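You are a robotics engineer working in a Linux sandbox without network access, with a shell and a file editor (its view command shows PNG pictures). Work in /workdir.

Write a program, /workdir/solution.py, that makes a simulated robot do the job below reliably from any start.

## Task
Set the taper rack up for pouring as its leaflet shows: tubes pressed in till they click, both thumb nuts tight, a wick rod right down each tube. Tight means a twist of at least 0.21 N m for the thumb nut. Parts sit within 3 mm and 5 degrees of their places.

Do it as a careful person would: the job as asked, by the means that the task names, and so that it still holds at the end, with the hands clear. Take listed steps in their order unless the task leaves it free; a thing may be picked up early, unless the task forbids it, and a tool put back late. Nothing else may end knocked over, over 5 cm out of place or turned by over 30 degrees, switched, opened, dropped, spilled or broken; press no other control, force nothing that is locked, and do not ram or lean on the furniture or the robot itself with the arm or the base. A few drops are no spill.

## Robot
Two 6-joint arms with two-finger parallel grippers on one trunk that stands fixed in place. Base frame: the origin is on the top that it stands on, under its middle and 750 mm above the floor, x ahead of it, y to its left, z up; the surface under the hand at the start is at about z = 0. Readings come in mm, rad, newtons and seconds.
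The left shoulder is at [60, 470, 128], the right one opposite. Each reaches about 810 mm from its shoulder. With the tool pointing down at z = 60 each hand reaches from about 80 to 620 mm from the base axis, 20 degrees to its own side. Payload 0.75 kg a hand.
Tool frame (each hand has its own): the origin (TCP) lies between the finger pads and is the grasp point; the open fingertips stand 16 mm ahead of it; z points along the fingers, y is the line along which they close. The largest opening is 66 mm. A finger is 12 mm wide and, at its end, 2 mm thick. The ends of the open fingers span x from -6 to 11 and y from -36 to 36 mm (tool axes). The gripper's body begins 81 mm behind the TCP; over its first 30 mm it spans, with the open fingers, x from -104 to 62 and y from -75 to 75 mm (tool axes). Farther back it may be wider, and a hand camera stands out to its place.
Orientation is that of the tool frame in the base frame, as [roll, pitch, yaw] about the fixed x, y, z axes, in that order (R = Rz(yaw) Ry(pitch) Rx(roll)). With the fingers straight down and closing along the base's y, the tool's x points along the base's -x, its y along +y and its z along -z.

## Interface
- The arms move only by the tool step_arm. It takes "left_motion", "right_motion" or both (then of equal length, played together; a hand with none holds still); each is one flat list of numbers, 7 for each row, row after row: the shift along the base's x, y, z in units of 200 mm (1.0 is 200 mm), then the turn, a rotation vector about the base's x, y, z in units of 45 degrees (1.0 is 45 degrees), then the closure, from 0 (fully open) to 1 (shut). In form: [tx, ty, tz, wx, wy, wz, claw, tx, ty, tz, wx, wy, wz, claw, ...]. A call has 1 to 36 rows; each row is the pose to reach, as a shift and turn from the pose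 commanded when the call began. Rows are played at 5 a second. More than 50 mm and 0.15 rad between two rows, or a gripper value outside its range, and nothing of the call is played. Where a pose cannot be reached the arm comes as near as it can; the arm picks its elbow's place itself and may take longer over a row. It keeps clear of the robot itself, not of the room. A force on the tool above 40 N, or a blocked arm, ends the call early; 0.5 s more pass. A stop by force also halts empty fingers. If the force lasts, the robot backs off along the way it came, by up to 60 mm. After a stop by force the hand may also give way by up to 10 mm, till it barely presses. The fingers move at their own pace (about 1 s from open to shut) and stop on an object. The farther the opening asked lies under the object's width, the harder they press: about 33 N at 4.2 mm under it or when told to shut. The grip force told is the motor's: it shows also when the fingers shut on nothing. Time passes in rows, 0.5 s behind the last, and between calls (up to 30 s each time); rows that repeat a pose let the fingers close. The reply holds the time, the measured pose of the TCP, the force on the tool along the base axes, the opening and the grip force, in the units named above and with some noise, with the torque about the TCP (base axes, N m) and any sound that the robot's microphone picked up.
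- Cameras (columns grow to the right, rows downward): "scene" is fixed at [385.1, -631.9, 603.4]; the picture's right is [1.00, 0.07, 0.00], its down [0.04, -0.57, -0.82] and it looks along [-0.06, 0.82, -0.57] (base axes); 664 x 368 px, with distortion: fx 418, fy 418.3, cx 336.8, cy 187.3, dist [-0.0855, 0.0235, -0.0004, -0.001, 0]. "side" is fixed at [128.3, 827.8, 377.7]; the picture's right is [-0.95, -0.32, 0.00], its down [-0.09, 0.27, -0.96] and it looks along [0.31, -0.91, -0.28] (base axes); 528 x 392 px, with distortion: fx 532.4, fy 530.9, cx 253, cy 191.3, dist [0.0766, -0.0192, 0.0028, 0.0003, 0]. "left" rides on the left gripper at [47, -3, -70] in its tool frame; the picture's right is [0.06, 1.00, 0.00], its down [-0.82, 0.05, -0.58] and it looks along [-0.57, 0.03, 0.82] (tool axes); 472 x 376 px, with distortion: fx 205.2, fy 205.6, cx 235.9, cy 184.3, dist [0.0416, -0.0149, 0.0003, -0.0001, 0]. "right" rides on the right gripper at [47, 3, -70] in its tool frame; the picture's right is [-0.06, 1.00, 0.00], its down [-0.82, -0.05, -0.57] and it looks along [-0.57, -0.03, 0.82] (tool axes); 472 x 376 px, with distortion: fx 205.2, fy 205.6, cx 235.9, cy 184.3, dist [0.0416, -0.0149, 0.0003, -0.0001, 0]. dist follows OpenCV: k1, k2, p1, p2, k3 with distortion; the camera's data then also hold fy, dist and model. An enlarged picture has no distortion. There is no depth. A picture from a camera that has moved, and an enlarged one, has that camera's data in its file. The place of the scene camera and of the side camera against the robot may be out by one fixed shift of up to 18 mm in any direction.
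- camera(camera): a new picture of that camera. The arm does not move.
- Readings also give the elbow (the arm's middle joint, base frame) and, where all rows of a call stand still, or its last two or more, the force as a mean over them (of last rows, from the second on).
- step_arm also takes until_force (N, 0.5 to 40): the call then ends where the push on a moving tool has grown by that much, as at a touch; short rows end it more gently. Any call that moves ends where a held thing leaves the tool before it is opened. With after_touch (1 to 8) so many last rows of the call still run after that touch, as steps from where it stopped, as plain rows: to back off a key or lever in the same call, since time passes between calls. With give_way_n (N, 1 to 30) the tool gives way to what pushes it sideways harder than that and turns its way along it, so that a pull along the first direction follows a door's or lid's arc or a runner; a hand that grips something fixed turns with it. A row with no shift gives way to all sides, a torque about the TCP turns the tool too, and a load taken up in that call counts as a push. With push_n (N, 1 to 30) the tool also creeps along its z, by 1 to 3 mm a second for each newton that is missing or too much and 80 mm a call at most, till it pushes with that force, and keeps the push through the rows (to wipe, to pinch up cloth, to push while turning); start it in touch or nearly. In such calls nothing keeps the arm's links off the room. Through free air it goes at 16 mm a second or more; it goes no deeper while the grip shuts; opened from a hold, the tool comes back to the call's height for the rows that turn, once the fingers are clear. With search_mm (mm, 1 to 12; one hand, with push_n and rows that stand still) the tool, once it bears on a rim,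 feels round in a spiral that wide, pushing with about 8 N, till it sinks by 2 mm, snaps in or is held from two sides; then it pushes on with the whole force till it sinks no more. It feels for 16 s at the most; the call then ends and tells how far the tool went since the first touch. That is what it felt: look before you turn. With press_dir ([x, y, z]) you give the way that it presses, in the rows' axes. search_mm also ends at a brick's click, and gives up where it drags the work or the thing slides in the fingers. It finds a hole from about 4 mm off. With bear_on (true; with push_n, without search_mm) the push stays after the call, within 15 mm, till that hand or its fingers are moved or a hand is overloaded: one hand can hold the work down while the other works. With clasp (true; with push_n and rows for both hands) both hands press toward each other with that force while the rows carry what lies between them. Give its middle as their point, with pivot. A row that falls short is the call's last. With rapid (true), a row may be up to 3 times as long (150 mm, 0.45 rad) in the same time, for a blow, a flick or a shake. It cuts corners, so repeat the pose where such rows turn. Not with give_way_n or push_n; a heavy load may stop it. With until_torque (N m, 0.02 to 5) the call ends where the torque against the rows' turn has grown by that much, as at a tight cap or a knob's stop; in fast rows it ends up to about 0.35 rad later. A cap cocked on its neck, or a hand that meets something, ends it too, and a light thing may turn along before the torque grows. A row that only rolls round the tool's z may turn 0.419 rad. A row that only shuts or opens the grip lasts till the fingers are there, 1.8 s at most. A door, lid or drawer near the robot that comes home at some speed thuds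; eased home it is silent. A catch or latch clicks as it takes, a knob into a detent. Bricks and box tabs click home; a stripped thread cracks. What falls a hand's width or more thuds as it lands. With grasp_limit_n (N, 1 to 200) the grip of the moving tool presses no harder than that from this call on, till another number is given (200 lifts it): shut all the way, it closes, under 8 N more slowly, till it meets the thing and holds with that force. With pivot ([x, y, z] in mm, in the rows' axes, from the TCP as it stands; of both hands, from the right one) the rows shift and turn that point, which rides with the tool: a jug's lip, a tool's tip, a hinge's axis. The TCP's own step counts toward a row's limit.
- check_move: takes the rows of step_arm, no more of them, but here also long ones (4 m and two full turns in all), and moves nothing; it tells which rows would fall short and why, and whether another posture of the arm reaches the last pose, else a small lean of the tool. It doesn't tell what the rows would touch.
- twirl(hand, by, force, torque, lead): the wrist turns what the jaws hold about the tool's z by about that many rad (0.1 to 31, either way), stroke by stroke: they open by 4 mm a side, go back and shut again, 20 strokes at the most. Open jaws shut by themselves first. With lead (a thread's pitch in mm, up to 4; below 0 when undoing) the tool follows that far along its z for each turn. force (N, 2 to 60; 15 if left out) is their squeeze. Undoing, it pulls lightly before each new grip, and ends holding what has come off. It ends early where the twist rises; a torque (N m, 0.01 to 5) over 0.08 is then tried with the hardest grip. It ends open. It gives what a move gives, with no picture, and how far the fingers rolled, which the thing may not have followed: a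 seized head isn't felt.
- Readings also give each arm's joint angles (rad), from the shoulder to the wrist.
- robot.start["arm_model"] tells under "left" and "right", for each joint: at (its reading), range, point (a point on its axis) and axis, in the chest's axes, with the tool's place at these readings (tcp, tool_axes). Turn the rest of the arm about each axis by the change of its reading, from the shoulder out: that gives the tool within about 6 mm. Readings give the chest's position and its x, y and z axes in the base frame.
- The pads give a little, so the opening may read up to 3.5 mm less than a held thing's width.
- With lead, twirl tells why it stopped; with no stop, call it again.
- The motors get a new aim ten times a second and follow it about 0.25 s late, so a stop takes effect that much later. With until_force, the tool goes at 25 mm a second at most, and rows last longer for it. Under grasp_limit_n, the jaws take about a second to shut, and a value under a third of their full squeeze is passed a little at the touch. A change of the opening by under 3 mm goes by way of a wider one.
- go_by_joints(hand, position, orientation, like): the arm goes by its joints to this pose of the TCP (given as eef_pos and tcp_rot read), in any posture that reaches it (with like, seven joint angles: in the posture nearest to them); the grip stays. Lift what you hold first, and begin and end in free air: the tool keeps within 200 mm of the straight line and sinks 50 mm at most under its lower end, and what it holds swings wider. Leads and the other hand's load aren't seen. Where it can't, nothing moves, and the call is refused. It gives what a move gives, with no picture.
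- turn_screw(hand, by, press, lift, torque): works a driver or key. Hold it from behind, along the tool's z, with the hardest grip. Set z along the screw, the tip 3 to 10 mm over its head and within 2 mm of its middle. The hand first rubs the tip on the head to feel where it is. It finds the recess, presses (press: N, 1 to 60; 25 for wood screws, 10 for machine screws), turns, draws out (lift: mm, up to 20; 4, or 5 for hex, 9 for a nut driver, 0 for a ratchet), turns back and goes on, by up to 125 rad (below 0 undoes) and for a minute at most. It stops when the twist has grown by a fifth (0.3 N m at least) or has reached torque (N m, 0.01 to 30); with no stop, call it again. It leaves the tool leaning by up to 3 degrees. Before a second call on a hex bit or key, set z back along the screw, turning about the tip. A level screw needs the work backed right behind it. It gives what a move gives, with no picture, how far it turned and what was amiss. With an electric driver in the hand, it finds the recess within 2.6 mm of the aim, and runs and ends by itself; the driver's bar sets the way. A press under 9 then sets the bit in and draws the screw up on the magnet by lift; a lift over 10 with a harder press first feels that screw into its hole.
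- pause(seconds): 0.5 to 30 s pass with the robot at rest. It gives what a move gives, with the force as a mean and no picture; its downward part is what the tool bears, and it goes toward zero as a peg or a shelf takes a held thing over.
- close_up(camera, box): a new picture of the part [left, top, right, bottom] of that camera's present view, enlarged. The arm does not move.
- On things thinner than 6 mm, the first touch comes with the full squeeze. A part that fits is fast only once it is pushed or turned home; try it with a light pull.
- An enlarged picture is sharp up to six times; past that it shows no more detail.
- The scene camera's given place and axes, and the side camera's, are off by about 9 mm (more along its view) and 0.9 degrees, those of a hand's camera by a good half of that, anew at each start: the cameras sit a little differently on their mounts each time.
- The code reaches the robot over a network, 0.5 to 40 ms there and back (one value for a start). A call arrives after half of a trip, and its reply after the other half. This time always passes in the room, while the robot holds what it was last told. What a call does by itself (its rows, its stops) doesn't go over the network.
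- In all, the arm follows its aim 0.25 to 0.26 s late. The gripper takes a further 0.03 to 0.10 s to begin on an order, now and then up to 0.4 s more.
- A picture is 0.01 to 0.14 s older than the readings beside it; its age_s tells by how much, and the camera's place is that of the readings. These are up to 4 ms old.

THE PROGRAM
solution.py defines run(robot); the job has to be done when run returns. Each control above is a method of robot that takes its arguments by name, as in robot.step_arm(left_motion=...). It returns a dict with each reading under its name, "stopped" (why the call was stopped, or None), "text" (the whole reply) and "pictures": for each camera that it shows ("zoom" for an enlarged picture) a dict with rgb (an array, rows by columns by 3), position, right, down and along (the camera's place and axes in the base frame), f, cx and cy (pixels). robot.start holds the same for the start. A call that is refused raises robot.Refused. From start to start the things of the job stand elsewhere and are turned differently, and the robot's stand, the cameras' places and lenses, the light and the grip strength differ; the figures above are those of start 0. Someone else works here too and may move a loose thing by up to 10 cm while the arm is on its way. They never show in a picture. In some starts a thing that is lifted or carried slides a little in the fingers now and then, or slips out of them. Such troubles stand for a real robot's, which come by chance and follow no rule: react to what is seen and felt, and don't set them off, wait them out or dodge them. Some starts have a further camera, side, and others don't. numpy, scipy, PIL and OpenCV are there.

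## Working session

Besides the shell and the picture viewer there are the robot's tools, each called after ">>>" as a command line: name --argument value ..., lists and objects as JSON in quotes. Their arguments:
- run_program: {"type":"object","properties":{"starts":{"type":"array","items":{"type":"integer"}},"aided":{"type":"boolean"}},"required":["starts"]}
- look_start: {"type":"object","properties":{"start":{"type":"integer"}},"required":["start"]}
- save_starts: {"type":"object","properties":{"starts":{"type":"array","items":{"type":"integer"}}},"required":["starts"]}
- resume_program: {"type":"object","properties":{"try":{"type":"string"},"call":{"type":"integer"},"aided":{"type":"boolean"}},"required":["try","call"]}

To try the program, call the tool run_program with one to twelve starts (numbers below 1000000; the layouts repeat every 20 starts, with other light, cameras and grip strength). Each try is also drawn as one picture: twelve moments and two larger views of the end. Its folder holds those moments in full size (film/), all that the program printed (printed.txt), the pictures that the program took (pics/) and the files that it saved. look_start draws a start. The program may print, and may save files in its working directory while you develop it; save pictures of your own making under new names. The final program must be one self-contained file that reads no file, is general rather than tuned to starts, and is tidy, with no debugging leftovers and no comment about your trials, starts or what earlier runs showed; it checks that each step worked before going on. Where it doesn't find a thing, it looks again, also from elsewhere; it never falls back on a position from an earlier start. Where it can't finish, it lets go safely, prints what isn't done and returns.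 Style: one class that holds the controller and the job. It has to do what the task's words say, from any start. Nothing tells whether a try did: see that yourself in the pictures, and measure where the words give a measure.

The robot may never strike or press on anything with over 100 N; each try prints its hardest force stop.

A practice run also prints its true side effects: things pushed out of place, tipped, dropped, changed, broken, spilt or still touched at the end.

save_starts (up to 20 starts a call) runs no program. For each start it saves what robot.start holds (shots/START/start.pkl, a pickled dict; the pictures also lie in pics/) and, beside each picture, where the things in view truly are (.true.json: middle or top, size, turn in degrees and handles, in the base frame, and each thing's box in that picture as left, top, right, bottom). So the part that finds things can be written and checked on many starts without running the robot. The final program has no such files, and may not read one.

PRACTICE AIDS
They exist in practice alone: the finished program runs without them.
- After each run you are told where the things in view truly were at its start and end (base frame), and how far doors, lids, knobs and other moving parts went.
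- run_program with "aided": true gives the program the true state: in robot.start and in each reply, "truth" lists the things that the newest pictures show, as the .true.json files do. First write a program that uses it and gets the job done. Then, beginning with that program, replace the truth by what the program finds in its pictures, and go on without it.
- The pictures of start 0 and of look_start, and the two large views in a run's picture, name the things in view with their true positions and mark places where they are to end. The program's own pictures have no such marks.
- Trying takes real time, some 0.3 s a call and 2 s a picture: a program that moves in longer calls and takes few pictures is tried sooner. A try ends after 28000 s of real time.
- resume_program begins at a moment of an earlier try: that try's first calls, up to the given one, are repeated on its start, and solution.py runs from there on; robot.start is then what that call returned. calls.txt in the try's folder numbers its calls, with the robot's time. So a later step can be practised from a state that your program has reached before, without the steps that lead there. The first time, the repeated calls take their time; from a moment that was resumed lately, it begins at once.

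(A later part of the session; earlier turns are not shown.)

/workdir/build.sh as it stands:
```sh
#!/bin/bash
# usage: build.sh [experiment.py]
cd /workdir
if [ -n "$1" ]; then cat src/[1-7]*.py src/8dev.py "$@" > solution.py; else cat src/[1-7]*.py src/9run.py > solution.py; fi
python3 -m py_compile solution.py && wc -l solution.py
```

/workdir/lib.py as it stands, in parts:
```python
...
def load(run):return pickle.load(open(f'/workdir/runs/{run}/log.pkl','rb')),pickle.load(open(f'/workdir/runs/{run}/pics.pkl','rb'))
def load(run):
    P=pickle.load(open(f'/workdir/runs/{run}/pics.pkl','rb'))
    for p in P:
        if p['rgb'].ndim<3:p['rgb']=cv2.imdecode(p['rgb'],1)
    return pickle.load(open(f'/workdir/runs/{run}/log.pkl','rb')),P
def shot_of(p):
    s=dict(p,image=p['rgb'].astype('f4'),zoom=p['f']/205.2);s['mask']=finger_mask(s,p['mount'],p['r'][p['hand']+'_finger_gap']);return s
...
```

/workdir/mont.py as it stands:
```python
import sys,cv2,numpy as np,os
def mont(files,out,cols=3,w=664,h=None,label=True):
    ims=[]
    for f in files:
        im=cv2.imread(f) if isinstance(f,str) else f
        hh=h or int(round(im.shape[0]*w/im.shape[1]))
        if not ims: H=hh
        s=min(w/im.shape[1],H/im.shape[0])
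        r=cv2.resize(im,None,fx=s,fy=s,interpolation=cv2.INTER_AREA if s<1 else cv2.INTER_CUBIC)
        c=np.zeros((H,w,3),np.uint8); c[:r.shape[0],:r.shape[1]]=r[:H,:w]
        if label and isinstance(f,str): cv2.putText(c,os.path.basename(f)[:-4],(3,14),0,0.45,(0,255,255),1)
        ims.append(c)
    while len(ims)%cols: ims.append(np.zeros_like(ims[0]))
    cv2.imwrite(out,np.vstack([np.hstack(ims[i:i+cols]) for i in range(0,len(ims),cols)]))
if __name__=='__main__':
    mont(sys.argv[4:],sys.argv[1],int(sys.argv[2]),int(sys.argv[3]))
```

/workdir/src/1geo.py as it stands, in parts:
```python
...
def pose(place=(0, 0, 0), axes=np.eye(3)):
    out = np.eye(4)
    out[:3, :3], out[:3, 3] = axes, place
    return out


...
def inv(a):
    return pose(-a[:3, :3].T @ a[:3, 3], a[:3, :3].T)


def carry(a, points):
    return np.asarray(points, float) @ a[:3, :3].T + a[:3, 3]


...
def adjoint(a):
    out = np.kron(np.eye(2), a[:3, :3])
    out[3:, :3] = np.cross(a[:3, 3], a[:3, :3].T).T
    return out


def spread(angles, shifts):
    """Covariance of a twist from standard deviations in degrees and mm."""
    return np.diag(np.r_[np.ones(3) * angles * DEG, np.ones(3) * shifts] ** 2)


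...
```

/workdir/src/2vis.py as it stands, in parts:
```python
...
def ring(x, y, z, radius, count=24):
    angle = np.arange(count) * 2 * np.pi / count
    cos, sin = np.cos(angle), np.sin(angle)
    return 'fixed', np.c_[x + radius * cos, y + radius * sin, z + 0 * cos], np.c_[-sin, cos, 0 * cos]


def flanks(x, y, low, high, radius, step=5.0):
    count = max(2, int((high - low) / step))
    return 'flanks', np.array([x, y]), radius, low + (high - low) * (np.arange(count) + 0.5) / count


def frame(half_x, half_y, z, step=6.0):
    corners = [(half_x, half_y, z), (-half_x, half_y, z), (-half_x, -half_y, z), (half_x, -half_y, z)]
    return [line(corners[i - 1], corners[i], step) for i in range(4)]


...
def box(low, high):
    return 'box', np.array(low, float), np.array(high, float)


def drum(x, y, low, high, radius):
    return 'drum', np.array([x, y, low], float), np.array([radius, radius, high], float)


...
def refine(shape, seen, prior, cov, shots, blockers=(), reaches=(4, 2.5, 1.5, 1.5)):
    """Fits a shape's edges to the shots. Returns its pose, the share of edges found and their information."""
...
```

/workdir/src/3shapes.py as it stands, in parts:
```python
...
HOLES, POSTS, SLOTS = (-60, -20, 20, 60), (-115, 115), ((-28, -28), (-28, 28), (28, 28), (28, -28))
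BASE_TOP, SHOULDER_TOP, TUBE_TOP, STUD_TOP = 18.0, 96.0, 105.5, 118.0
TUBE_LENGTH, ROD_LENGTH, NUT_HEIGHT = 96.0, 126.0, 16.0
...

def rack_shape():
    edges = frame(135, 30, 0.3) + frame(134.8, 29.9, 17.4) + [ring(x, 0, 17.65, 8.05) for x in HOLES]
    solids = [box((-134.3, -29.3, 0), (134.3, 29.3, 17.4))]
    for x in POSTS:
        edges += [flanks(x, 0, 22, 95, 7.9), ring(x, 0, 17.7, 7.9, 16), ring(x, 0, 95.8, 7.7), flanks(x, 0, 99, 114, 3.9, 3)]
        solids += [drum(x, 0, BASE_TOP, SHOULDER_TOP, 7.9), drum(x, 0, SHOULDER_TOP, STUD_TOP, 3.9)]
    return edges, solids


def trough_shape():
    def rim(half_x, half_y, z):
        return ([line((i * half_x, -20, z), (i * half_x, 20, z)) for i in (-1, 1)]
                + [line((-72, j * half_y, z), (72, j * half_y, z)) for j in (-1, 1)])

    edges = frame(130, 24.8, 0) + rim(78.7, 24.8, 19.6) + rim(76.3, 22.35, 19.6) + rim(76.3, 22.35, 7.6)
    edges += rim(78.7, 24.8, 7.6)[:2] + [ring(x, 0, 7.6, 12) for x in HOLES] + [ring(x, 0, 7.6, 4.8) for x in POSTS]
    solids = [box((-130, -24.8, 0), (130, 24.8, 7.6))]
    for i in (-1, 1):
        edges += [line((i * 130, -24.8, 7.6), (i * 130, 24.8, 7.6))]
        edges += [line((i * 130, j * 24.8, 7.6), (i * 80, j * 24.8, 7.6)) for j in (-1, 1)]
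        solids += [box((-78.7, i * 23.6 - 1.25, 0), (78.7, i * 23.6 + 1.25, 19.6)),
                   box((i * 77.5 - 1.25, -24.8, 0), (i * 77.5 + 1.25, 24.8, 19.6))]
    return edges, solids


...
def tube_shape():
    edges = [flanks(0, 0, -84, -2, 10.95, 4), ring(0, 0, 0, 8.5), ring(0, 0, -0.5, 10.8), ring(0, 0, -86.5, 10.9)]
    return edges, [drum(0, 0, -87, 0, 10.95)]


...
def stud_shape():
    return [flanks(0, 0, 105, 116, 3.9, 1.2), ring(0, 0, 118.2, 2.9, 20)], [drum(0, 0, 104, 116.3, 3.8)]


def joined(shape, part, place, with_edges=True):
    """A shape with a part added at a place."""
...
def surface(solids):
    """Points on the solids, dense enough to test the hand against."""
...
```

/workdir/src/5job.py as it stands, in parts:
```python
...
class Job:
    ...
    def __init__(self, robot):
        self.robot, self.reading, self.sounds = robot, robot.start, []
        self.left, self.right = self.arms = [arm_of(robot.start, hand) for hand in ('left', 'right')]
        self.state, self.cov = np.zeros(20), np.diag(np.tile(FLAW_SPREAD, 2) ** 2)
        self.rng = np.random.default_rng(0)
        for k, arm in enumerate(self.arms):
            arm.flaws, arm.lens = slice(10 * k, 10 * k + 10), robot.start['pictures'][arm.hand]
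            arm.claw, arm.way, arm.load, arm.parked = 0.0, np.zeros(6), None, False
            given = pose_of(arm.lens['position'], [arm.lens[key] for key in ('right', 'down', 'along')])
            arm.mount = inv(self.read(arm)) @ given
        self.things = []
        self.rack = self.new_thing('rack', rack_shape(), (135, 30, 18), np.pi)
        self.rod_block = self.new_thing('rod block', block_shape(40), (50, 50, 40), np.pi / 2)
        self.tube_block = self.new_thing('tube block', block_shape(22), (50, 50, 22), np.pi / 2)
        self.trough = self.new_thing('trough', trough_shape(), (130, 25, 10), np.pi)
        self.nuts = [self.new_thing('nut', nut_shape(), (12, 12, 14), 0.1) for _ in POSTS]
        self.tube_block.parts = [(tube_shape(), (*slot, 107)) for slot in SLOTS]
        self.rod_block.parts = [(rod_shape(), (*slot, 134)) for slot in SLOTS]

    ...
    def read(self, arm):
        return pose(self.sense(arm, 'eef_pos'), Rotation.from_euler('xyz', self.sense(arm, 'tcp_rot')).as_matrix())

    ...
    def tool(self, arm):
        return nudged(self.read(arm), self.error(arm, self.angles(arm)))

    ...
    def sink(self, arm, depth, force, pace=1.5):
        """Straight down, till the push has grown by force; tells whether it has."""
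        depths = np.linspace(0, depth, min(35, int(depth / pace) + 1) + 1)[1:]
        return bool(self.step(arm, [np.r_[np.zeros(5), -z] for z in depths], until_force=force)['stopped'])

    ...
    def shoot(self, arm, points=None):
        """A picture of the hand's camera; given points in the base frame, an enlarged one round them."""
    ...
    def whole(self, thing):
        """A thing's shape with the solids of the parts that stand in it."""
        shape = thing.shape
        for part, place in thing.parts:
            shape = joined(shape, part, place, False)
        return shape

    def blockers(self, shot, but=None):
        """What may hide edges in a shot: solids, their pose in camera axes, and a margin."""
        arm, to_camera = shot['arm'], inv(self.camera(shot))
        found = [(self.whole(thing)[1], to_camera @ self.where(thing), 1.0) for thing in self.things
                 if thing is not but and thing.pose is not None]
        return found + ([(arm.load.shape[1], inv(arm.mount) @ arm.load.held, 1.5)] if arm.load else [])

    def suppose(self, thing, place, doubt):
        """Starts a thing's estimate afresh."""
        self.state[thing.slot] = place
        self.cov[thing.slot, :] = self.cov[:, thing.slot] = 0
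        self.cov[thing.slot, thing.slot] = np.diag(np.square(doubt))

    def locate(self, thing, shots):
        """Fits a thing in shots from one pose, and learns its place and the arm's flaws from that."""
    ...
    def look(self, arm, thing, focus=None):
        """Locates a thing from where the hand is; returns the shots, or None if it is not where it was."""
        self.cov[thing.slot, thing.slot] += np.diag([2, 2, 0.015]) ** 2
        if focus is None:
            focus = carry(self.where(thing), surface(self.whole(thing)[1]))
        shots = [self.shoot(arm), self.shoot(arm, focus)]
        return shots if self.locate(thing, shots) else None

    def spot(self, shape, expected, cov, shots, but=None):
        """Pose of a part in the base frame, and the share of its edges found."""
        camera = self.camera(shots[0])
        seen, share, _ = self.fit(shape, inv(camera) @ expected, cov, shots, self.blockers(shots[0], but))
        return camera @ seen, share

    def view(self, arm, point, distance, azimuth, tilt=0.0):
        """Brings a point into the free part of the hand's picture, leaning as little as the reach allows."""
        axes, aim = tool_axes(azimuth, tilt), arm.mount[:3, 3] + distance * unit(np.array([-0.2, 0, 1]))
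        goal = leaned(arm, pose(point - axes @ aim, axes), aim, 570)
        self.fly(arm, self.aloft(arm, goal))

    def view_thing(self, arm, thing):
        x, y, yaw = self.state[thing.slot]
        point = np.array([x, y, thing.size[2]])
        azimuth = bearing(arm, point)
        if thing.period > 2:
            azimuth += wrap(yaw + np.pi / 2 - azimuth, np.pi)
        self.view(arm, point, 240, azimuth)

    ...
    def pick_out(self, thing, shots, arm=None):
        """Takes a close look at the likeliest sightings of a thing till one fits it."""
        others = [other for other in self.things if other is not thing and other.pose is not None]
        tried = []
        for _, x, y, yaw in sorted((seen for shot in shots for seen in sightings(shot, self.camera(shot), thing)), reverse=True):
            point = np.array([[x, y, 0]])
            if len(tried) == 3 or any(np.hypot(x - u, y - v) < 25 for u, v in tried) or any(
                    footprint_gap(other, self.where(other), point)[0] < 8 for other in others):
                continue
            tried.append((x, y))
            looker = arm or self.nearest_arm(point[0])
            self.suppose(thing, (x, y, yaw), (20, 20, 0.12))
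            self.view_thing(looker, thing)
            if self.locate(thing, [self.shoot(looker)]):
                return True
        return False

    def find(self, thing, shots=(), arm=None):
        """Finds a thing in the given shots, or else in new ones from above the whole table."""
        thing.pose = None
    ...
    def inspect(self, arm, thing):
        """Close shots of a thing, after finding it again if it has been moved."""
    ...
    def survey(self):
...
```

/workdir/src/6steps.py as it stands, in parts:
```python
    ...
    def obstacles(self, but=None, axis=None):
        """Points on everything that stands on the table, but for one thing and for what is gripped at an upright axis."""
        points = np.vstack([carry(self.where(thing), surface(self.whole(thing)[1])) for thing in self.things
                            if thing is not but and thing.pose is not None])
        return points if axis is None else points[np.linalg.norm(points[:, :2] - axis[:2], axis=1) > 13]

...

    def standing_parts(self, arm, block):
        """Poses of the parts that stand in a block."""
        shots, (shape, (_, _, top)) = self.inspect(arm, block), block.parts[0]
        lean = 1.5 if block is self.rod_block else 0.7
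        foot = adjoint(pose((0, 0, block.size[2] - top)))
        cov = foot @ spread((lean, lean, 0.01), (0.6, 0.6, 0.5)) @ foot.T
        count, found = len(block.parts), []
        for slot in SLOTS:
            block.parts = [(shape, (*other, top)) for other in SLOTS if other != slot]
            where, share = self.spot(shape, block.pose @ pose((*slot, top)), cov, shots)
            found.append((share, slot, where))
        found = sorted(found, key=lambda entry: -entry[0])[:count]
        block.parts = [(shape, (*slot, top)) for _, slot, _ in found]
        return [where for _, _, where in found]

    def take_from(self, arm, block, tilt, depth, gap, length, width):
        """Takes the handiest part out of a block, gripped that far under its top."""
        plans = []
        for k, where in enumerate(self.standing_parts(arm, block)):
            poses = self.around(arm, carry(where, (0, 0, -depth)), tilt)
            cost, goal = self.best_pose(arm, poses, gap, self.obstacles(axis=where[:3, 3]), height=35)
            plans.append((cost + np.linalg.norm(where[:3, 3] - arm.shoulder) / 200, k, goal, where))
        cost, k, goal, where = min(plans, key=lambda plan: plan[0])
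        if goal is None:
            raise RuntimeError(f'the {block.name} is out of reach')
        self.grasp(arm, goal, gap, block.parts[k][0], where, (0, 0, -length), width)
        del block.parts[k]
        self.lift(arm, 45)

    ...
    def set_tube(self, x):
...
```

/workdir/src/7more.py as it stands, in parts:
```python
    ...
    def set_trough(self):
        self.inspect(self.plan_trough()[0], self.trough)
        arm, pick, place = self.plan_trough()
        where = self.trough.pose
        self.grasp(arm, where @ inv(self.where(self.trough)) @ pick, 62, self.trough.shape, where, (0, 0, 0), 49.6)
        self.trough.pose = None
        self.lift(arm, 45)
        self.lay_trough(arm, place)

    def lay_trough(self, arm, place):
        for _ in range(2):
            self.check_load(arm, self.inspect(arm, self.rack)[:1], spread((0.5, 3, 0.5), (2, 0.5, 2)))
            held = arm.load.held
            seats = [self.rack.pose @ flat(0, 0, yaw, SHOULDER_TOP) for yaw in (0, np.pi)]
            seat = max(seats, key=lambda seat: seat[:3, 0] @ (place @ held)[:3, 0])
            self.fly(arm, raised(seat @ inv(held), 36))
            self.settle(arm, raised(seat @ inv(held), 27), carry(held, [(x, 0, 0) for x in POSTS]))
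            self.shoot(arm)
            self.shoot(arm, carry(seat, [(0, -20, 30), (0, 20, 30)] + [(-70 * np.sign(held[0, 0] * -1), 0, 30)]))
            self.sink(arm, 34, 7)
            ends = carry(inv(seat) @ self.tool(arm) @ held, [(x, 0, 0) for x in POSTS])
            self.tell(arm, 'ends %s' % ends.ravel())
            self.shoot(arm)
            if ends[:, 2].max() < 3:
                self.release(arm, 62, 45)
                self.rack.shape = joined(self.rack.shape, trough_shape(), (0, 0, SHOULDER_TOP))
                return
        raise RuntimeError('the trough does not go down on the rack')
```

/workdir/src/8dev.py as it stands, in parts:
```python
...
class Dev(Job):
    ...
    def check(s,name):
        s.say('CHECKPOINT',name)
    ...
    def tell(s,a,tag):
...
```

View /workdir/pics/m.png

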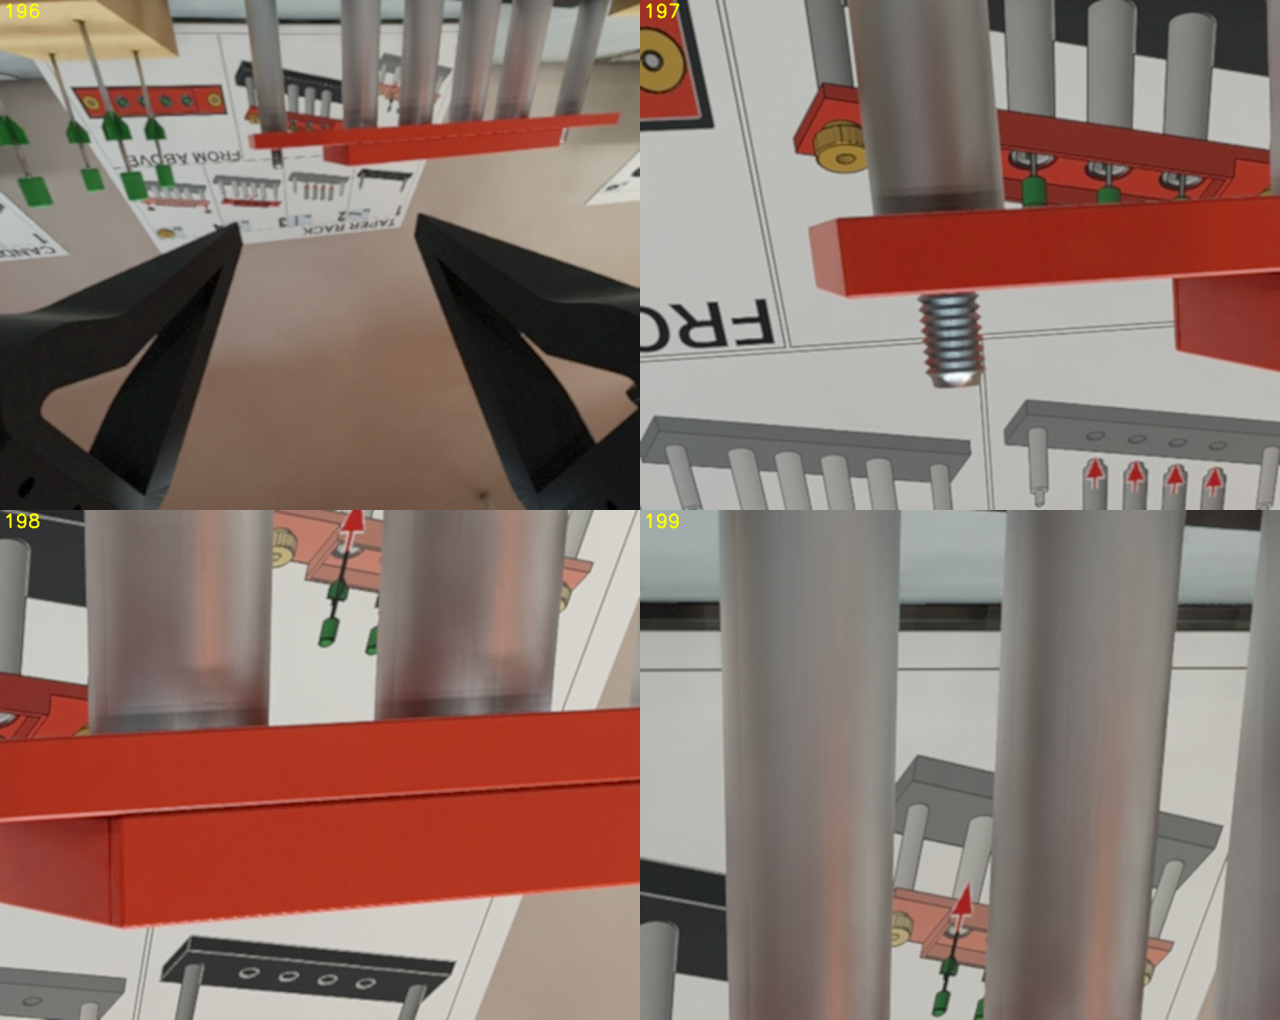

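```bash
cd /workdir; export OMP_NUM_THREADS=1 OPENBLAS_NUM_THREADS=1; python3 - <<'E'
from lib import *
cases=[]
for r in('007_start4','007_start0','007_start13','009_start4'):
    PP={p['n']:p for p in load(r)[1]}
    for f in pickle.load(open(f'runs/{r}/fits.pkl','rb')):
        if f['who']=='locate' and len(f['shape'][0])>=20 and f['shape'][1][0][2][0]>134 and len(f['shape'][1])<10:
            nt=len(f['shape'][1])-5
            if nt in(0,4):cases.append((nt,(f['seen'],f['expected'],f['cov'],[shot_of(PP[n]) for n in f['ns']],f['blockers'])))
print(len(cases))
def rack(zb,zs,rs,zt,rt,tt=105.5,tubes=0):
    edges = frame(135, 30, 0.3) + frame(134.8, 29.9, zb) + [ring(x, 0, zb+.25, 8.05) for x in HOLES]
    solids = [box((-134.3, -29.3, 0), (134.3, 29.3, zb))]
    for x in POSTS:
        edges += [flanks(x, 0, 22, 95, 7.9), ring(x, 0, zb+.3, 7.9, 16), ring(x, 0, zs, rs), flanks(x, 0, 100, 116, 3.9, 3),ring(x,0,zt,rt,12)]
        solids += [drum(x, 0, BASE_TOP, zs, 7.9), drum(x, 0, zs, zt-1.5, 3.9)]
    sh=edges,solids
    for x in HOLES*tubes:sh=joined(sh,tube_shape(),(x,0,tt))
    return sh
c0=[c for n,c in cases if n==0];c4=[c for n,c in cases if n==4]
for zs in(95,96,97,98,99):print(zs,[round(np.mean([refine(rack(17.4,zs,7.7,zt,2.9),*c)[1] for c in c0]),3) for zt in(116,117,118,119,120)])
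for tt in(103,104,105,106,107):print(tt,np.mean([refine(rack(17.4,97,7.7,118,2.9,tt,1),*c)[1] for c in c4]))
E
```

```text
10
95 [np.float64(0.853), np.float64(0.846), np.float64(0.847), np.float64(0.85), np.float64(0.85)]
96 [np.float64(0.854), np.float64(0.849), np.float64(0.848), np.float64(0.848), np.float64(0.849)]
97 [np.float64(0.852), np.float64(0.849), np.float64(0.846), np.float64(0.847), np.float64(0.848)]
98 [np.float64(0.84), np.float64(0.839), np.float64(0.834), np.float64(0.834), np.float64(0.835)]
99 [np.float64(0.838), np.float64(0.831), np.float64(0.827), np.float64(0.831), np.float64(0.833)]
103 0.8287897847463044
104 0.8070241860270085
105 0.789563328951687
106 0.7662575445554236
107 0.735367083825025
```

```bash
cd /workdir; export OMP_NUM_THREADS=1 OPENBLAS_NUM_THREADS=1; python3 - <<'E'
from lib import *
cases=[]
for r in('007_start4','007_start0','007_start13','009_start4','008_start4'):
    PP={p['n']:p for p in load(r)[1]}
    for f in pickle.load(open(f'runs/{r}/fits.pkl','rb')):
        if f['who']=='locate' and f['share']>.6 and len(f['shape'][0])>=20 and f['shape'][1][0][2][0]>134 and len(f['shape'][1])<10:
            nt=len(f['shape'][1])-5;d=pose((0,0,-2))
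            if nt in(0,4):cases.append((nt,(f['seen']@d,f['expected']@d,f['cov'],[shot_of(PP[n]) for n in f['ns']],f['blockers'])))
def rack(z0,zb,zs,rs,zt,rt,tt,hy,tubes=0):
    edges = frame(135, 30, z0) + frame(134.8, hy, zb) + [ring(x, 0, zb+.25, 8.05) for x in HOLES]
    solids = [box((-134.3, -29.3, 0), (134.3, 29.3, zb))]
    for x in POSTS:
        edges += [flanks(x, 0, 24, 96, 7.9), ring(x, 0, zb+.3, 7.9, 16), ring(x, 0, zs, rs), flanks(x, 0, 100, 116, 3.9, 3),ring(x,0,zt,rt,12)]
        solids += [drum(x, 0, BASE_TOP, zs, 7.9), drum(x, 0, zs, zt-1.5, 3.9)]
    sh=edges,solids
    for x in HOLES*tubes:sh=joined(sh,tube_shape(),(x,0,tt))
    return sh
x=np.array([2.3,19.6,97.8,7.7,118,2.9,105.3,29.9])
sc=lambda x:np.mean([refine(rack(*x,n//4),*c)[1] for n,c in cases]);b=sc(x);print(b)
for d in(.6,.3):
  for i in range(len(x)):
    for sg in(1,-1):
      while 1:
        y=x.copy();y[i]+=sg*d;v=sc(y)
        if v>b+3e-4:x,b=y,v
        else:break
print(x,b)
E
```

```text
0.8426226676875449
[  2.   19.6  97.8   8.  118.    2.9 105.   29.9] 0.8494448529509983
```

```bash
cd /workdir; export OMP_NUM_THREADS=1 OPENBLAS_NUM_THREADS=1
python3 - <<'E'
p='src/3shapes.py';s=open(p).read()
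s=s.replace("= 18.0, 96.0, 105.5, 118.0","= 20.0, 98.0, 105.2, 118.0")
a=s.index('def rack_shape');b=s.index('def trough_shape')
s=s[:a]+'''def rack_shape():
    edges = frame(135, 30, 2) + frame(134.8, 29.9, 19.6) + [ring(x, 0, 19.85, 8.05) for x in HOLES]
    solids = [box((-134.3, -29.3, 2), (134.3, 29.3, 19.6))]
    for x in POSTS:
        edges += [flanks(x, 0, 24, 96, 7.9), ring(x, 0, 19.9, 7.9, 16), ring(x, 0, 97.8, 7.9),
                  flanks(x, 0, 100, 116, 3.9, 3), ring(x, 0, STUD_TOP, 2.9, 12)]
        solids += [drum(x, 0, BASE_TOP, 97.8, 7.9), drum(x, 0, SHOULDER_TOP, 116.5, 3.9)]
    return edges, solids


'''+s[b:]
s=s.replace("ring(0, 0, -86.5, 10.9)]\n    return edges, [drum(0, 0, -87, 0, 10.95)]","ring(0, 0, -85, 10.9)]\n    return edges, [drum(0, 0, -85, 0, 10.95)]")
s=s.replace("flanks(0, 0, 105, 116, 3.9, 1.2), ring(0, 0, 118.2, 2.9, 20)], [drum(0, 0, 104, 116.3, 3.8)]","flanks(0, 0, 107, 116, 3.9, 1.2), ring(0, 0, STUD_TOP, 2.9, 20)], [drum(0, 0, 106, 116.3, 3.8)]")
open(p,'w').write(s)
p='src/5job.py';s=open(p).read()
s=s.replace("(135, 30, 18), np.pi)","(135, 30, 20), np.pi)")
s=s.replace("""            self.suppose(thing, (x, y, yaw), (20, 20, 0.12))
            self.view_thing(looker, thing)
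            if self.locate(thing, [self.shoot(looker)]):
                return True
""","""            self.suppose(thing, (x, y, yaw), (20, 20, 0.12))
            self.view_thing(looker, thing)
            shot, known = self.shoot(looker), (self.state.copy(), self.cov.copy())
            if self.locate(thing, [shot]):
                if not thing.parts or self.slots(thing, [shot, self.shoot(looker, self.extent(thing))])[0][0] > 0.55:
                    return True
            (self.state, self.cov), thing.pose = known, None
""")
s=s.replace("""        if focus is None:
            focus = carry(self.where(thing), surface(self.whole(thing)[1]))
        shots = [self.shoot(arm), self.shoot(arm, focus)]
""","""        shots = [self.shoot(arm), self.shoot(arm, self.extent(thing) if focus is None else focus)]
""")
s=s.replace('''    def blockers(self, shot, but=None):''','''    def extent(self, thing):
        return carry(self.where(thing), surface(self.whole(thing)[1]))

    def blockers(self, shot, but=None):''')
s=s.replace('''    def view(self, arm, point,''','''    def slots(self, block, shots):
        """Fits the block's kind of part in each of its slots: (share of edges found, slot, pose), best first."""
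        parts, found = block.parts, []
        shape, (_, _, top) = parts[0]
        lean = 1.5 if block is self.rod_block else 0.7
        foot = adjoint(pose((0, 0, block.size[2] - top)))
        cov = foot @ spread((lean, lean, 0.01), (0.6, 0.6, 0.5)) @ foot.T
        for slot in SLOTS:
            block.parts = [(shape, (*other, top)) for other in SLOTS if other != slot]
            where, share = self.spot(shape, block.pose @ pose((*slot, top)), cov, shots)
            found.append((share, (*slot, top), where))
        block.parts = parts
        return sorted(found, key=lambda entry: -entry[0])

    def view(self, arm, point,''')
open(p,'w').write(s)
p='src/6steps.py';s=open(p).read()
a=s.index('    def standing_parts');b=s.index('    def take_from')
s=s[:a]+'''    def standing_parts(self, arm, block):
        """Poses of the parts that stand in a block."""
        found = self.slots(block, self.inspect(arm, block))[:len(block.parts)]
        block.parts = [(block.parts[0][0], slot) for _, slot, _ in found]
        return [where for _, _, where in found]

'''+s[b:]
s=s.replace("np.vstack([carry(self.where(thing), surface(self.whole(thing)[1])) for thing in self.things\n                            if","np.vstack([self.extent(thing) for thing in self.things if")
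open(p,'w').write(s)
p='src/7more.py';s=open(p).read()
s=s.replace("""        self.lay_trough(arm, place)
""","""        self.place = place
        self.check('held')
        self.lay_trough(arm, place)
""")
a=s.index("            self.shoot(arm)\n");b=s.index("            if ends[:, 2]")
s=s[:a]+'''            self.shoot(arm)
            self.shoot(arm, carry(self.tool(arm), [(65, -20, 30), (65, 20, 30), (-30, 0, 30)]))
            for _ in range(16):
                stop = self.sink(arm, 2.5, 5, 0.8)
                ends = carry(inv(seat) @ self.tool(arm) @ held, [(x, 0, 0) for x in POSTS])
                self.tell(arm, 'ends %s' % ends.ravel())
                if ends[:, 2].max() < 1:
                    break
            self.shoot(arm)
'''+s[b:]
open(p,'w').write(s)
E
cat > x_a.py <<'E'
def experiment(s):
    s.survey()
    s.check('survey')
    for x in sorted(HOLES,key=lambda x:-np.linalg.norm(carry(s.where(s.rack),(x,0,0))-s.left.shoulder)):s.set_tube(x)
    s.check('tubes')
    s.set_trough()
    s.inspect(s.left,s.rack);s.check('trough')
E
./build.sh x_a.py
```

```text
1131 solution.py
```

>>> run_program --starts '[4,16,2,7]'

```text
start 4: the program ran to its end; ended at 291 s after 160 calls; force stops 0; side effects: none; picture: runs/011_start4/film.png
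truly, at the start (base frame, mm): rack base middle [395.0, 77.0, 59.0], turned -99.0 degrees; wick rod middle [453.0, -184.0, 71.0], turned 94.0 degrees; wick rod middle [449.0, -129.0, 71.0], turned 94.0 degrees; wick rod middle [395.0, -130.0, 71.0], turned 94.0 degrees; wick rod middle [397.0, -187.0, 71.0], turned 94.0 degrees; pouring trough middle [186.0, 133.0, 10.0], turned -160.0 degrees; mould tube middle [433.0, 270.0, 59.0], turned 98.0 degrees; mould tube middle [425.0, 325.0, 59.0], turned 98.0 degrees; mould tube middle [369.0, 318.0, 59.0], turned 98.0 degrees; mould tube middle [377.0, 262.0, 59.0], turned 98.0 degrees; thumb nut middle [176.0, 245.0, 8.0], turned 85.0 degrees; thumb nut middle [269.0, -126.0, 8.0], turned -3.0 degrees; tube block middle [401.0, 294.0, 11.0], turned -82.0 degrees; rod block middle [424.0, -157.0, 20.0], turned -86.0 degrees; taper rack leaflet middle [612.0, -32.0, 133.0], turned -92.0 degrees; lantern post middle [410.0, -380.0, 69.0], turned -90.0 degrees
truly, at the end (base frame, mm): rack base middle [395.0, 77.0, 59.0], turned -99.0 degrees; wick rod middle [453.0, -184.0, 71.0], turned 94.0 degrees; wick rod middle [449.0, -129.0, 71.0], turned 94.0 degrees; wick rod middle [395.0, -130.0, 71.0], turned 94.0 degrees; wick rod middle [397.0, -187.0, 71.0], turned 94.0 degrees; pouring trough middle [395.0, 78.0, 108.0], turned -99.0 degrees; mould tube middle [405.0, 136.0, 57.0], turned 51.0 degrees; mould tube middle [398.0, 97.0, 57.0], turned 51.0 degrees; mould tube middle [386.0, 17.0, 57.0], turned 68.0 degrees; mould tube middle [392.0, 57.0, 57.0], turned 73.0 degrees; thumb nut middle [176.0, 245.0, 8.0], turned 85.0 degrees; thumb nut middle [269.0, -126.0, 8.0], turned -3.0 degrees; lantern post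 middle [410.0, -380.0, 69.0], turned -90.0 degrees; taper rack leaflet middle [612.0, -32.0, 133.0], turned -92.0 degrees; lantern post middle [410.0, -440.0, 69.0], turned -90.0 degrees; lantern roof middle [295.0, -420.0, 32.0], turned -85.0 degrees
ok wall 412

start 16: the program ran to its end; ended at 321 s after 174 calls; force stops 0; side effects: none; picture: runs/011_start16/film.png
truly, at the start (base frame, mm): rack base middle [353.0, 159.0, 59.0], turned -74.0 degrees; wick rod middle [485.0, -101.0, 71.0], turned 79.0 degrees; wick rod middle [496.0, -47.0, 71.0], turned 79.0 degrees; wick rod middle [442.0, -35.0, 71.0], turned 79.0 degrees; wick rod middle [430.0, -90.0, 71.0], turned 79.0 degrees; pouring trough middle [136.0, 171.0, 10.0], turned -120.0 degrees; mould tube middle [399.0, 404.0, 59.0], turned 101.0 degrees; mould tube middle [388.0, 459.0, 59.0], turned 101.0 degrees; mould tube middle [333.0, 449.0, 59.0], turned 101.0 degrees; mould tube middle [344.0, 394.0, 59.0], turned 101.0 degrees; thumb nut middle [213.0, 386.0, 8.0], turned -39.0 degrees; thumb nut middle [313.0, -56.0, 8.0], turned 13.0 degrees; lantern post middle [410.0, -340.0, 69.0], turned -90.0 degrees; lantern base middle [380.0, -510.0, 14.0], turned -90.0 degrees; lantern post middle [470.0, -340.0, 69.0], turned -90.0 degrees; lantern post middle [410.0, -280.0, 69.0], turned -90.0 degrees
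truly, at the end (base frame, mm): rack base middle [353.0, 159.0, 59.0], turned -74.0 degrees; wick rod middle [485.0, -101.0, 71.0], turned 79.0 degrees; wick rod middle [496.0, -47.0, 71.0], turned 79.0 degrees; wick rod middle [442.0, -35.0, 71.0], turned 79.0 degrees; wick rod middle [430.0, -90.0, 71.0], turned 79.0 degrees; pouring trough middle [352.0, 159.0, 108.0], turned -74.0 degrees; mould tube middle [348.0, 178.0, 57.0], turned 75.0 degrees; mould tube middle [337.0, 216.0, 57.0], turned 53.0 degrees; mould tube middle [369.0, 101.0, 57.0], turned 92.0 degrees; mould tube middle [359.0, 139.0, 57.0], turned 62.0 degrees; thumb nut middle [213.0, 386.0, 8.0], turned -39.0 degrees; thumb nut middle [313.0, -56.0, 8.0], turned 13.0 degrees; lantern post middle [410.0, -340.0, 69.0], turned -90.0 degrees; taper rack leaflet middle [587.0, 253.0, 133.0], turned -103.0 degrees; lantern post middle [410.0, -280.0, 69.0], turned -90.0 degrees; lantern roof middle [295.0, -320.0, 32.0], turned -85.0 degrees
ok wall 446

start 2: the program ran to its end; ended at 302 s after 160 calls; force stops 0; side effects: none; picture: runs/011_start2/film.png
truly, at the start (base frame, mm): rack base middle [360.0, 52.0, 59.0], turned -77.0 degrees; wick rod middle [476.0, -222.0, 71.0], turned 90.0 degrees; wick rod middle [476.0, -166.0, 71.0], turned 90.0 degrees; wick rod middle [421.0, -164.0, 71.0], turned 90.0 degrees; wick rod middle [420.0, -221.0, 71.0], turned 90.0 degrees; pouring trough middle [159.0, 161.0, 10.0], turned 112.0 degrees; mould tube middle [465.0, 306.0, 59.0], turned 95.0 degrees; mould tube middle [461.0, 361.0, 59.0], turned 95.0 degrees; mould tube middle [405.0, 357.0, 59.0], turned 95.0 degrees; mould tube middle [409.0, 301.0,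 59.0], turned 95.0 degrees; thumb nut middle [265.0, 188.0, 8.0], turned -164.0 degrees; thumb nut middle [227.0, -1.0, 8.0], turned -90.0 degrees; rod block middle [449.0, -193.0, 20.0], turned -90.0 degrees; tube block middle [435.0, 331.0, 11.0], turned -85.0 degrees; taper rack leaflet middle [631.0, 34.0, 133.0], turned -86.0 degrees; lantern post middle [410.0, -380.0, 69.0], turned -90.0 degrees
truly, at the end (base frame, mm): rack base middle [360.0, 52.0, 59.0], turned -77.0 degrees; wick rod middle [476.0, -222.0, 71.0], turned 90.0 degrees; wick rod middle [476.0, -166.0, 71.0], turned 90.0 degrees; wick rod middle [421.0, -164.0, 71.0], turned 90.0 degrees; wick rod middle [420.0, -221.0, 71.0], turned 90.0 degrees; pouring trough middle [360.0, 52.0, 108.0], turned 103.0 degrees; mould tube middle [346.0, 110.0, 57.0], turned 65.0 degrees; mould tube middle [355.0, 71.0, 57.0], turned 76.0 degrees; mould tube middle [373.0, -7.0, 57.0], turned 52.0 degrees; mould tube middle [364.0, 32.0, 57.0], turned 57.0 degrees; thumb nut middle [265.0, 188.0, 8.0], turned -164.0 degrees; thumb nut middle [227.0, -1.0, 8.0], turned -90.0 degrees; lantern post middle [410.0, -380.0, 69.0], turned -90.0 degrees; lantern post middle [410.0, -440.0, 69.0], turned -90.0 degrees; lantern roof middle [295.0, -420.0, 32.0], turned -85.0 degrees; taper rack leaflet middle [631.0, 34.0, 133.0], turned -86.0 degrees
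ok wall 414

start 7: the program ran to its end; ended at 332 s after 178 calls; force stops 0; side effects: none; picture: runs/011_start7/film.png
truly, at the start (base frame, mm): rack base middle [418.0, 62.0, 59.0], turned -109.0 degrees; wick rod middle [469.0, -185.0, 71.0], turned 86.0 degrees; wick rod middle [473.0, -130.0, 71.0], turned 86.0 degrees; wick rod middle [419.0, -124.0, 71.0], turned 86.0 degrees; wick rod middle [413.0, -180.0, 71.0], turned 86.0 degrees; pouring trough middle [223.0, 63.0, 10.0], turned -88.0 degrees; mould tube middle [432.0, 304.0, 59.0], turned 127.0 degrees; mould tube middle [399.0, 348.0, 59.0], turned 127.0 degrees; mould tube middle [354.0, 315.0, 59.0], turned 127.0 degrees; mould tube middle [388.0, 270.0, 59.0], turned 127.0 degrees; thumb nut middle [138.0, 166.0, 8.0], turned -159.0 degrees; thumb nut middle [295.0, -62.0, 8.0], turned 121.0 degrees; rod block middle [444.0, -155.0, 20.0], turned -94.0 degrees; tube block middle [393.0, 309.0, 11.0], turned -53.0 degrees; taper rack leaflet middle [647.0, 87.0, 133.0], turned -90.0 degrees; lantern post middle [410.0, -380.0, 69.0], turned -90.0 degrees
truly, at the end (base frame, mm): rack base middle [418.0, 62.0, 59.0], turned -109.0 degrees; wick rod middle [469.0, -185.0, 71.0], turned 86.0 degrees; wick rod middle [473.0, -130.0, 71.0], turned 86.0 degrees; wick rod middle [419.0, -124.0, 71.0], turned 86.0 degrees; wick rod middle [413.0, -180.0, 71.0], turned 86.0 degrees; pouring trough middle [417.0, 62.0, 108.0], turned -109.0 degrees; mould tube middle [438.0, 118.0, 57.0], turned 63.0 degrees; mould tube middle [411.0, 43.0, 57.0], turned 74.0 degrees; mould tube middle [398.0, 5.0, 57.0], turned 100.0 degrees; mould tube middle [424.0, 81.0, 57.0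], turned 63.0 degrees; thumb nut middle [138.0, 166.0, 8.0], turned -159.0 degrees; thumb nut middle [295.0, -62.0, 8.0], turned 121.0 degrees; lantern post middle [410.0, -380.0, 69.0], turned -90.0 degrees; lantern post middle [410.0, -440.0, 69.0], turned -90.0 degrees; taper rack leaflet middle [647.0, 87.0, 133.0], turned -90.0 degrees; lantern roof middle [295.0, -420.0, 32.0], turned -85.0 degrees
ok wall 457
```

```bash
cd /workdir; for s in 4 16 2 7; do echo == $s; grep -E "sink tip" runs/011_start$s/out.txt | cut -c1-50 | tr '\n' ' '; echo; grep HEARD runs/011_start$s/out.txt | sed 's/.*HEARD//' | tr '\n' ' '; echo; sed -n '/CHECKPOINT held/,$p' runs/011_start$s/out.txt | cut -c1-150| sed 's/ gap.*//'; done
```

```text
== 4
#49 t85    sink tip [ -0.23   0.09 -10.95] F [-1.  #73 t132    sink tip [  0.93   0.49 -11.67] F [-2. #94 t172    sink tip [  0.12   0.13 -12.03] F [-1. #115 t214    sink tip [ -0.12   0.52 -12.1 ] F [ 0 
 snap  snap  snap  snap  pop, pop, pop 
#127 t237 CHECKPOINT held
#131 t245 locate left rack True 0.85 [393.44  84.95  81.84] moved [ 0.06  0.04  0.16  0.24 -0.39 -0.86]
#131 t245   load 0.81 [-0.07  0.02 -0.17 -1.16  0.09 -0.87] tip [-1.41 -0.09 17.79]
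#140 t267   settle 7 [0.13 0.55 0.48 0.1  0.55 0.17] stretch 552 tilt 0
#143 t269    ends [-114.51   -0.41   25.68  115.49   -0.23   25.37] F [ 1.  -0.9  0.7] M [0.04 0.08 0.05]
#144 t270    ends [-114.27   -0.15   23.28  115.73   -0.09   23.43] F [ 0.3 -0.5  0.4] M [0.08 0.1  0.  ]
#145 t271    ends [-113.92   -0.32   20.19  116.08   -0.38   20.34] F [ 0.3 -0.4  0.7] M [0.07 0.08 0.  ]
#146 t273    ends [-114.56   -0.19   17.41  115.44   -0.42   17.09] F [ 1.7 -1.6  0.7] M [0.04 0.09 0.  ]
#147 t274    ends [-114.37    0.36   13.99  115.62   -0.05   14.11] F [ 2.  -2.1  0.9] M [ 0.01  0.07 -0.05]
#148 t275    ends [-114.58    0.48   12.29  115.42   -0.     12.41] F [ 0.4 -1.7  0.9] M [ 0.06  0.08 -0.01]
#149 t277    ends [-114.38    0.6     9.38  115.62   -0.01    9.49] F [ 0.6 -0.7  0.2] M [0.02 0.04 0.  ]
#150 t278    ends [-114.48    0.42    7.09  115.52    0.17    7.19] F [ 1.5 -2.3 -0.3] M [0.01 0.05 0.01]
#151 t279    ends [-114.57    0.33    5.27  115.43    0.      5.36] F [ 1.1 -2.1  0.3] M [ 0.04  0.03 -0.03]
#152 t281    ends [-114.77    0.18    3.38  115.23   -0.25    3.  ] F [ 0.1 -1.9  0.7] M [ 0.05  0.06 -0.01]
#153 t282    ends [-114.66    0.17    1.39  115.34   -0.37    1.  ] F [ 1.1 -0.7  1. ] M [ 0.05  0.1  -0.03]
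#154 t283    step_arm STOP stopped in row 4 (left hand): until_force HEARD pop, pop, pop
#154 t283    ends [-114.44    0.65    0.64  115.56    0.51    0.25] F [-0.1 -1.1 -0.7] M [-0.16 -0.07 -0.01]
#157 t287   lift 45 [-0.74 -0.82  0.08  2.57 -1.35 53.73]
#160 t291 locate left rack True 0.75 [392.54  86.07  81.81] moved [-0.24 -0.02  0.02  0.94  0.02 -0.79]
#160 t291 CHECKPOINT trough
== 16
#61 t111    sink tip [  0.02   0.01 -11.17] F [-0. #87 t162    sink tip [ -0.24   1.09 -11.5 ] F [-0. #111 t210    sink tip [  0.36   0.99 -11.51] F [1. #131 t248    sink tip [-0.76 -0.86 -9.98] F [ 1.3  
 snap  snap  snap  snap  pop, pop, pop 
#143 t271 CHECKPOINT held
#147 t279 locate left rack True 0.79 [360.56 164.98 105.51] moved [-0.08  0.12  0.3  -0.54 -1.32  0.02]
#147 t279   load 0.68 [-0.13 -0.05 -0.15  0.31 -0.02 -1.57] tip [ 0.5   0.03 18.49]
#155 t299   settle 6 [-0.33  0.23  0.29 -0.18  0.27 -0.57] stretch 480 tilt 1
#158 t300    ends [-113.64    1.     23.8   116.36    0.75   23.64] F [ 0.9 -0.7 -1. ] M [0.11 0.04 0.01]
#159 t302    ends [-114.5     0.66   21.47  115.49    0.69   20.35] F [ 0.7 -0.8  0.8] M [ 0.09  0.03 -0.01]
#160 t303    ends [-114.06    0.78   20.16  115.94    0.76   19.05] F [ 0.7 -0.3  0.1] M [0.07 0.05 0.03]
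#161 t304    ends [-114.2     1.03   16.96  115.8     0.39   15.63] F [ 1.6 -1.9 -0.5] M [ 0.02 -0.01 -0.04]
#162 t306    ends [-114.07    1.37   15.42  115.92    0.72   14.55] F [ 1.2 -0.5  1.4] M [ 0.01  0.09 -0.01]
#163 t307    ends [-115.03    1.35   11.18  114.96    0.55   10.51] F [-0.3 -0.7  0. ] M [ 0.07  0.05 -0.03]
#164 t308    ends [-114.77    1.37    9.59  115.23    0.44    8.46] F [ 0.1 -0.3  0.2] M [ 0.06  0.05 -0.02]
#165 t310    ends [-115.07    1.22    8.11  114.93    0.7     6.95] F [0.2 0.1 0.7] M [ 0.08  0.07 -0.03]
#166 t311    ends [-114.59    1.78    4.77  115.41    0.62    3.64] F [ 0.3 -0.9 -0.3] M [ 0.04  0.03 -0.01]
#167 t312    step_arm STOP None HEARD pop, pop, pop
#167 t312    ends [-114.23    1.42    2.18  115.76    0.64    1.02] F [-0.7 -0.6  0.3] M [ 0.05  0.04 -0.01]
#168 t314    ends [-114.2     1.26    0.72  115.79    0.41   -0.47] F [ 0.6 -1.2  2.4] M [0.27 0.1  0.01]
#171 t317   lift 45 [ 0.1   0.22 -0.09 -0.27 -0.49 44.88]
#174 t321 locate left rack True 0.67 [358.9  165.73 105.2 ] moved [-0.45  0.1  -0.11  0.57 -0.52 -0.02]
#174 t321 CHECKPOINT trough
== 2
#52 t98    sink tip [  0.27   0.18 -11.58] F [ 0.5 #77 t148    sink tip [  0.29   0.07 -11.94] F [-1. #97 t188    sink tip [  0.44   0.44 -12.43] F [ 0. #117 t228    sink tip [ -0.11  -0.24 -11.96] F [0. 
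 snap  snap  snap  snap  None 
#129 t253 CHECKPOINT held
#133 t259 locate left rack True 0.85 [349.05  41.85 101.58] moved [-0.24  0.14  0.09  0.26  0.11 -1.33]
#133 t259   load 0.78 [-0.01  0.04  0.2   0.57  0.11 -0.45] tip [ 4.19 -0.1  17.58]
#141 t279   settle 6 [ 0.17  0.45 -0.68 -0.45  0.32 -1.09] stretch 536 tilt 8
#144 t281    ends [-115.35   -0.73   24.44  114.65   -0.06   24.  ] F [ 0.4 -0.9  0.6] M [0.04 0.03 0.03]
#145 t282    ends [-115.06   -0.74   21.75  114.94    0.02   21.09] F [0.3 1.3 1.8] M [0.09 0.04 0.01]
#146 t283    ends [-114.63   -0.88   18.61  115.37   -0.04   18.42] F [-0.3 -0.3 -0.2] M [0.09 0.05 0.  ]
#147 t285    ends [-114.4    -0.81   15.6   115.6     0.17   15.42] F [ 1.1 -0.9  0.9] M [ 0.13 -0.01  0.01]
#148 t286    ends [-114.36   -0.98   14.13  115.64    0.07   13.5 ] F [-0.4 -0.1 -0.3] M [0.06 0.04 0.01]
#149 t287    ends [-114.64   -0.89   11.22  115.36    0.26   10.6 ] F [-0.3 -0.8  0.9] M [0.06 0.05 0.  ]
#150 t289    ends [-114.42   -0.53    9.34  115.58    0.21    8.47] F [ 0.  -1.6  0.5] M [0.06 0.03 0.01]
#151 t290    ends [-114.44   -0.91    6.6   115.56   -0.06    6.19] F [ 1.5 -1.6  0.4] M [0.07 0.04 0.  ]
#152 t291    ends [-114.85   -0.96    5.09  115.15   -0.07    4.69] F [-0.2 -0.3  0. ] M [0.08 0.09 0.01]
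#153 t293    ends [-114.84   -1.2     1.35  115.15    0.21    0.99] F [ 0.7 -0.2  0.1] M [ 0.05  0.04 -0.02]
#154 t294    step_arm STOP stopped in row 4 (left hand): until_force HEARD None
#154 t294    ends [-115.09   -1.29    0.88  114.91    0.14    0.49] F [-1.9  0.9 -1.4] M [-0.24 -0.13  0.  ]
#157 t298   lift 45 [-0.62 -0.51 -0.17  1.25 -1.51 52.56]
#160 t302 locate left rack True 0.77 [348.99  42.25 101.7 ] moved [-0.17  0.02  0.2  -0.14 -0.93 -1.38]
#160 t302 CHECKPOINT trough
== 7
#64 t117    sink tip [ -0.49   0.64 -10.76] F [ 0. #85 t158    sink tip [  0.08   0.24 -10.58] F [ 0. #110 t208    sink tip [ -0.01   0.11 -10.74] F [ 0 #133 t255    sink tip [ -0.03  -0.09 -11.4 ] F [ 0 
 snap  snap  snap  snap  None 
#145 t280 CHECKPOINT held
#149 t285 locate left rack True 0.80 [425.9   68.11  71.81] moved [-0.01 -0.02  0.26 -0.43  0.22 -0.25]
#149 t285   load 0.70 [ 0.03  0.09  0.08 -0.34  0.07 -0.01] tip [ 3.8  -0.07 17.87]
#159 t310   settle 8 [-0.07 -0.63 -0.98 -0.18 -0.6  -1.11] stretch 559 tilt 16
#162 t311    ends [-114.78   -0.22   22.77  115.22   -0.1    23.1 ] F [ 0.3 -0.4  0.4] M [ 0.11  0.07 -0.04]
#163 t312    ends [-114.79   -0.49   21.29  115.21   -0.64   21.17] F [ 1.3 -0.9  0.6] M [ 0.09  0.05 -0.02]
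#164 t314    ends [-114.76   -0.74   18.61  115.24   -0.54   18.47] F [ 0.8 -1.3  1.4] M [0.08 0.09 0.  ]
#165 t315    ends [-114.99   -0.3    16.8   115.01   -0.95   16.69] F [ 0.6 -0.6  0.4] M [ 0.05  0.08 -0.06]
#166 t316    ends [-114.61    0.02   12.89  115.39   -0.05   13.2 ] F [ 2.4 -1.6 -0.1] M [ 0.09  0.09 -0.01]
#167 t318    ends [-114.46   -0.05   10.48  115.54   -0.23   10.79] F [ 1.5 -0.5  0.2] M [ 0.09  0.07 -0.04]
#168 t319    ends [-114.37   -0.11    8.42  115.63   -0.31    8.27] F [ 0.6 -1.2  0.4] M [ 0.12  0.07 -0.06]
#169 t320    ends [-114.54    0.13    6.02  115.46   -0.18    5.87] F [ 0.1 -1.3  0.2] M [ 0.08  0.03 -0.01]
#170 t322    ends [-114.22    0.76    3.7   115.78    0.08    4.  ] F [-0.9 -0.1  0.2] M [ 0.12  0.08 -0.02]
#171 t323    ends [-114.35    0.39    1.2   115.65   -0.26    1.27] F [ 1.3 -0.7  2. ] M [0.1  0.06 0.  ]
#172 t324    step_arm STOP stopped in row 4 (left hand): until_force HEARD None
#172 t324    ends [-114.57    1.16    0.39  115.43    0.56    0.23] F [-3.2  2.1 -1.2] M [-0.25 -0.09 -0.01]
#175 t328   lift 45 [-0.42 -0.6   0.13  1.78 -0.99 50.84]
#178 t332 locate left rack True 0.73 [424.64  69.11  71.59] moved [-0.39  0.04 -0.1   0.41 -0.02 -0.03]
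#178 t332 CHECKPOINT trough
```

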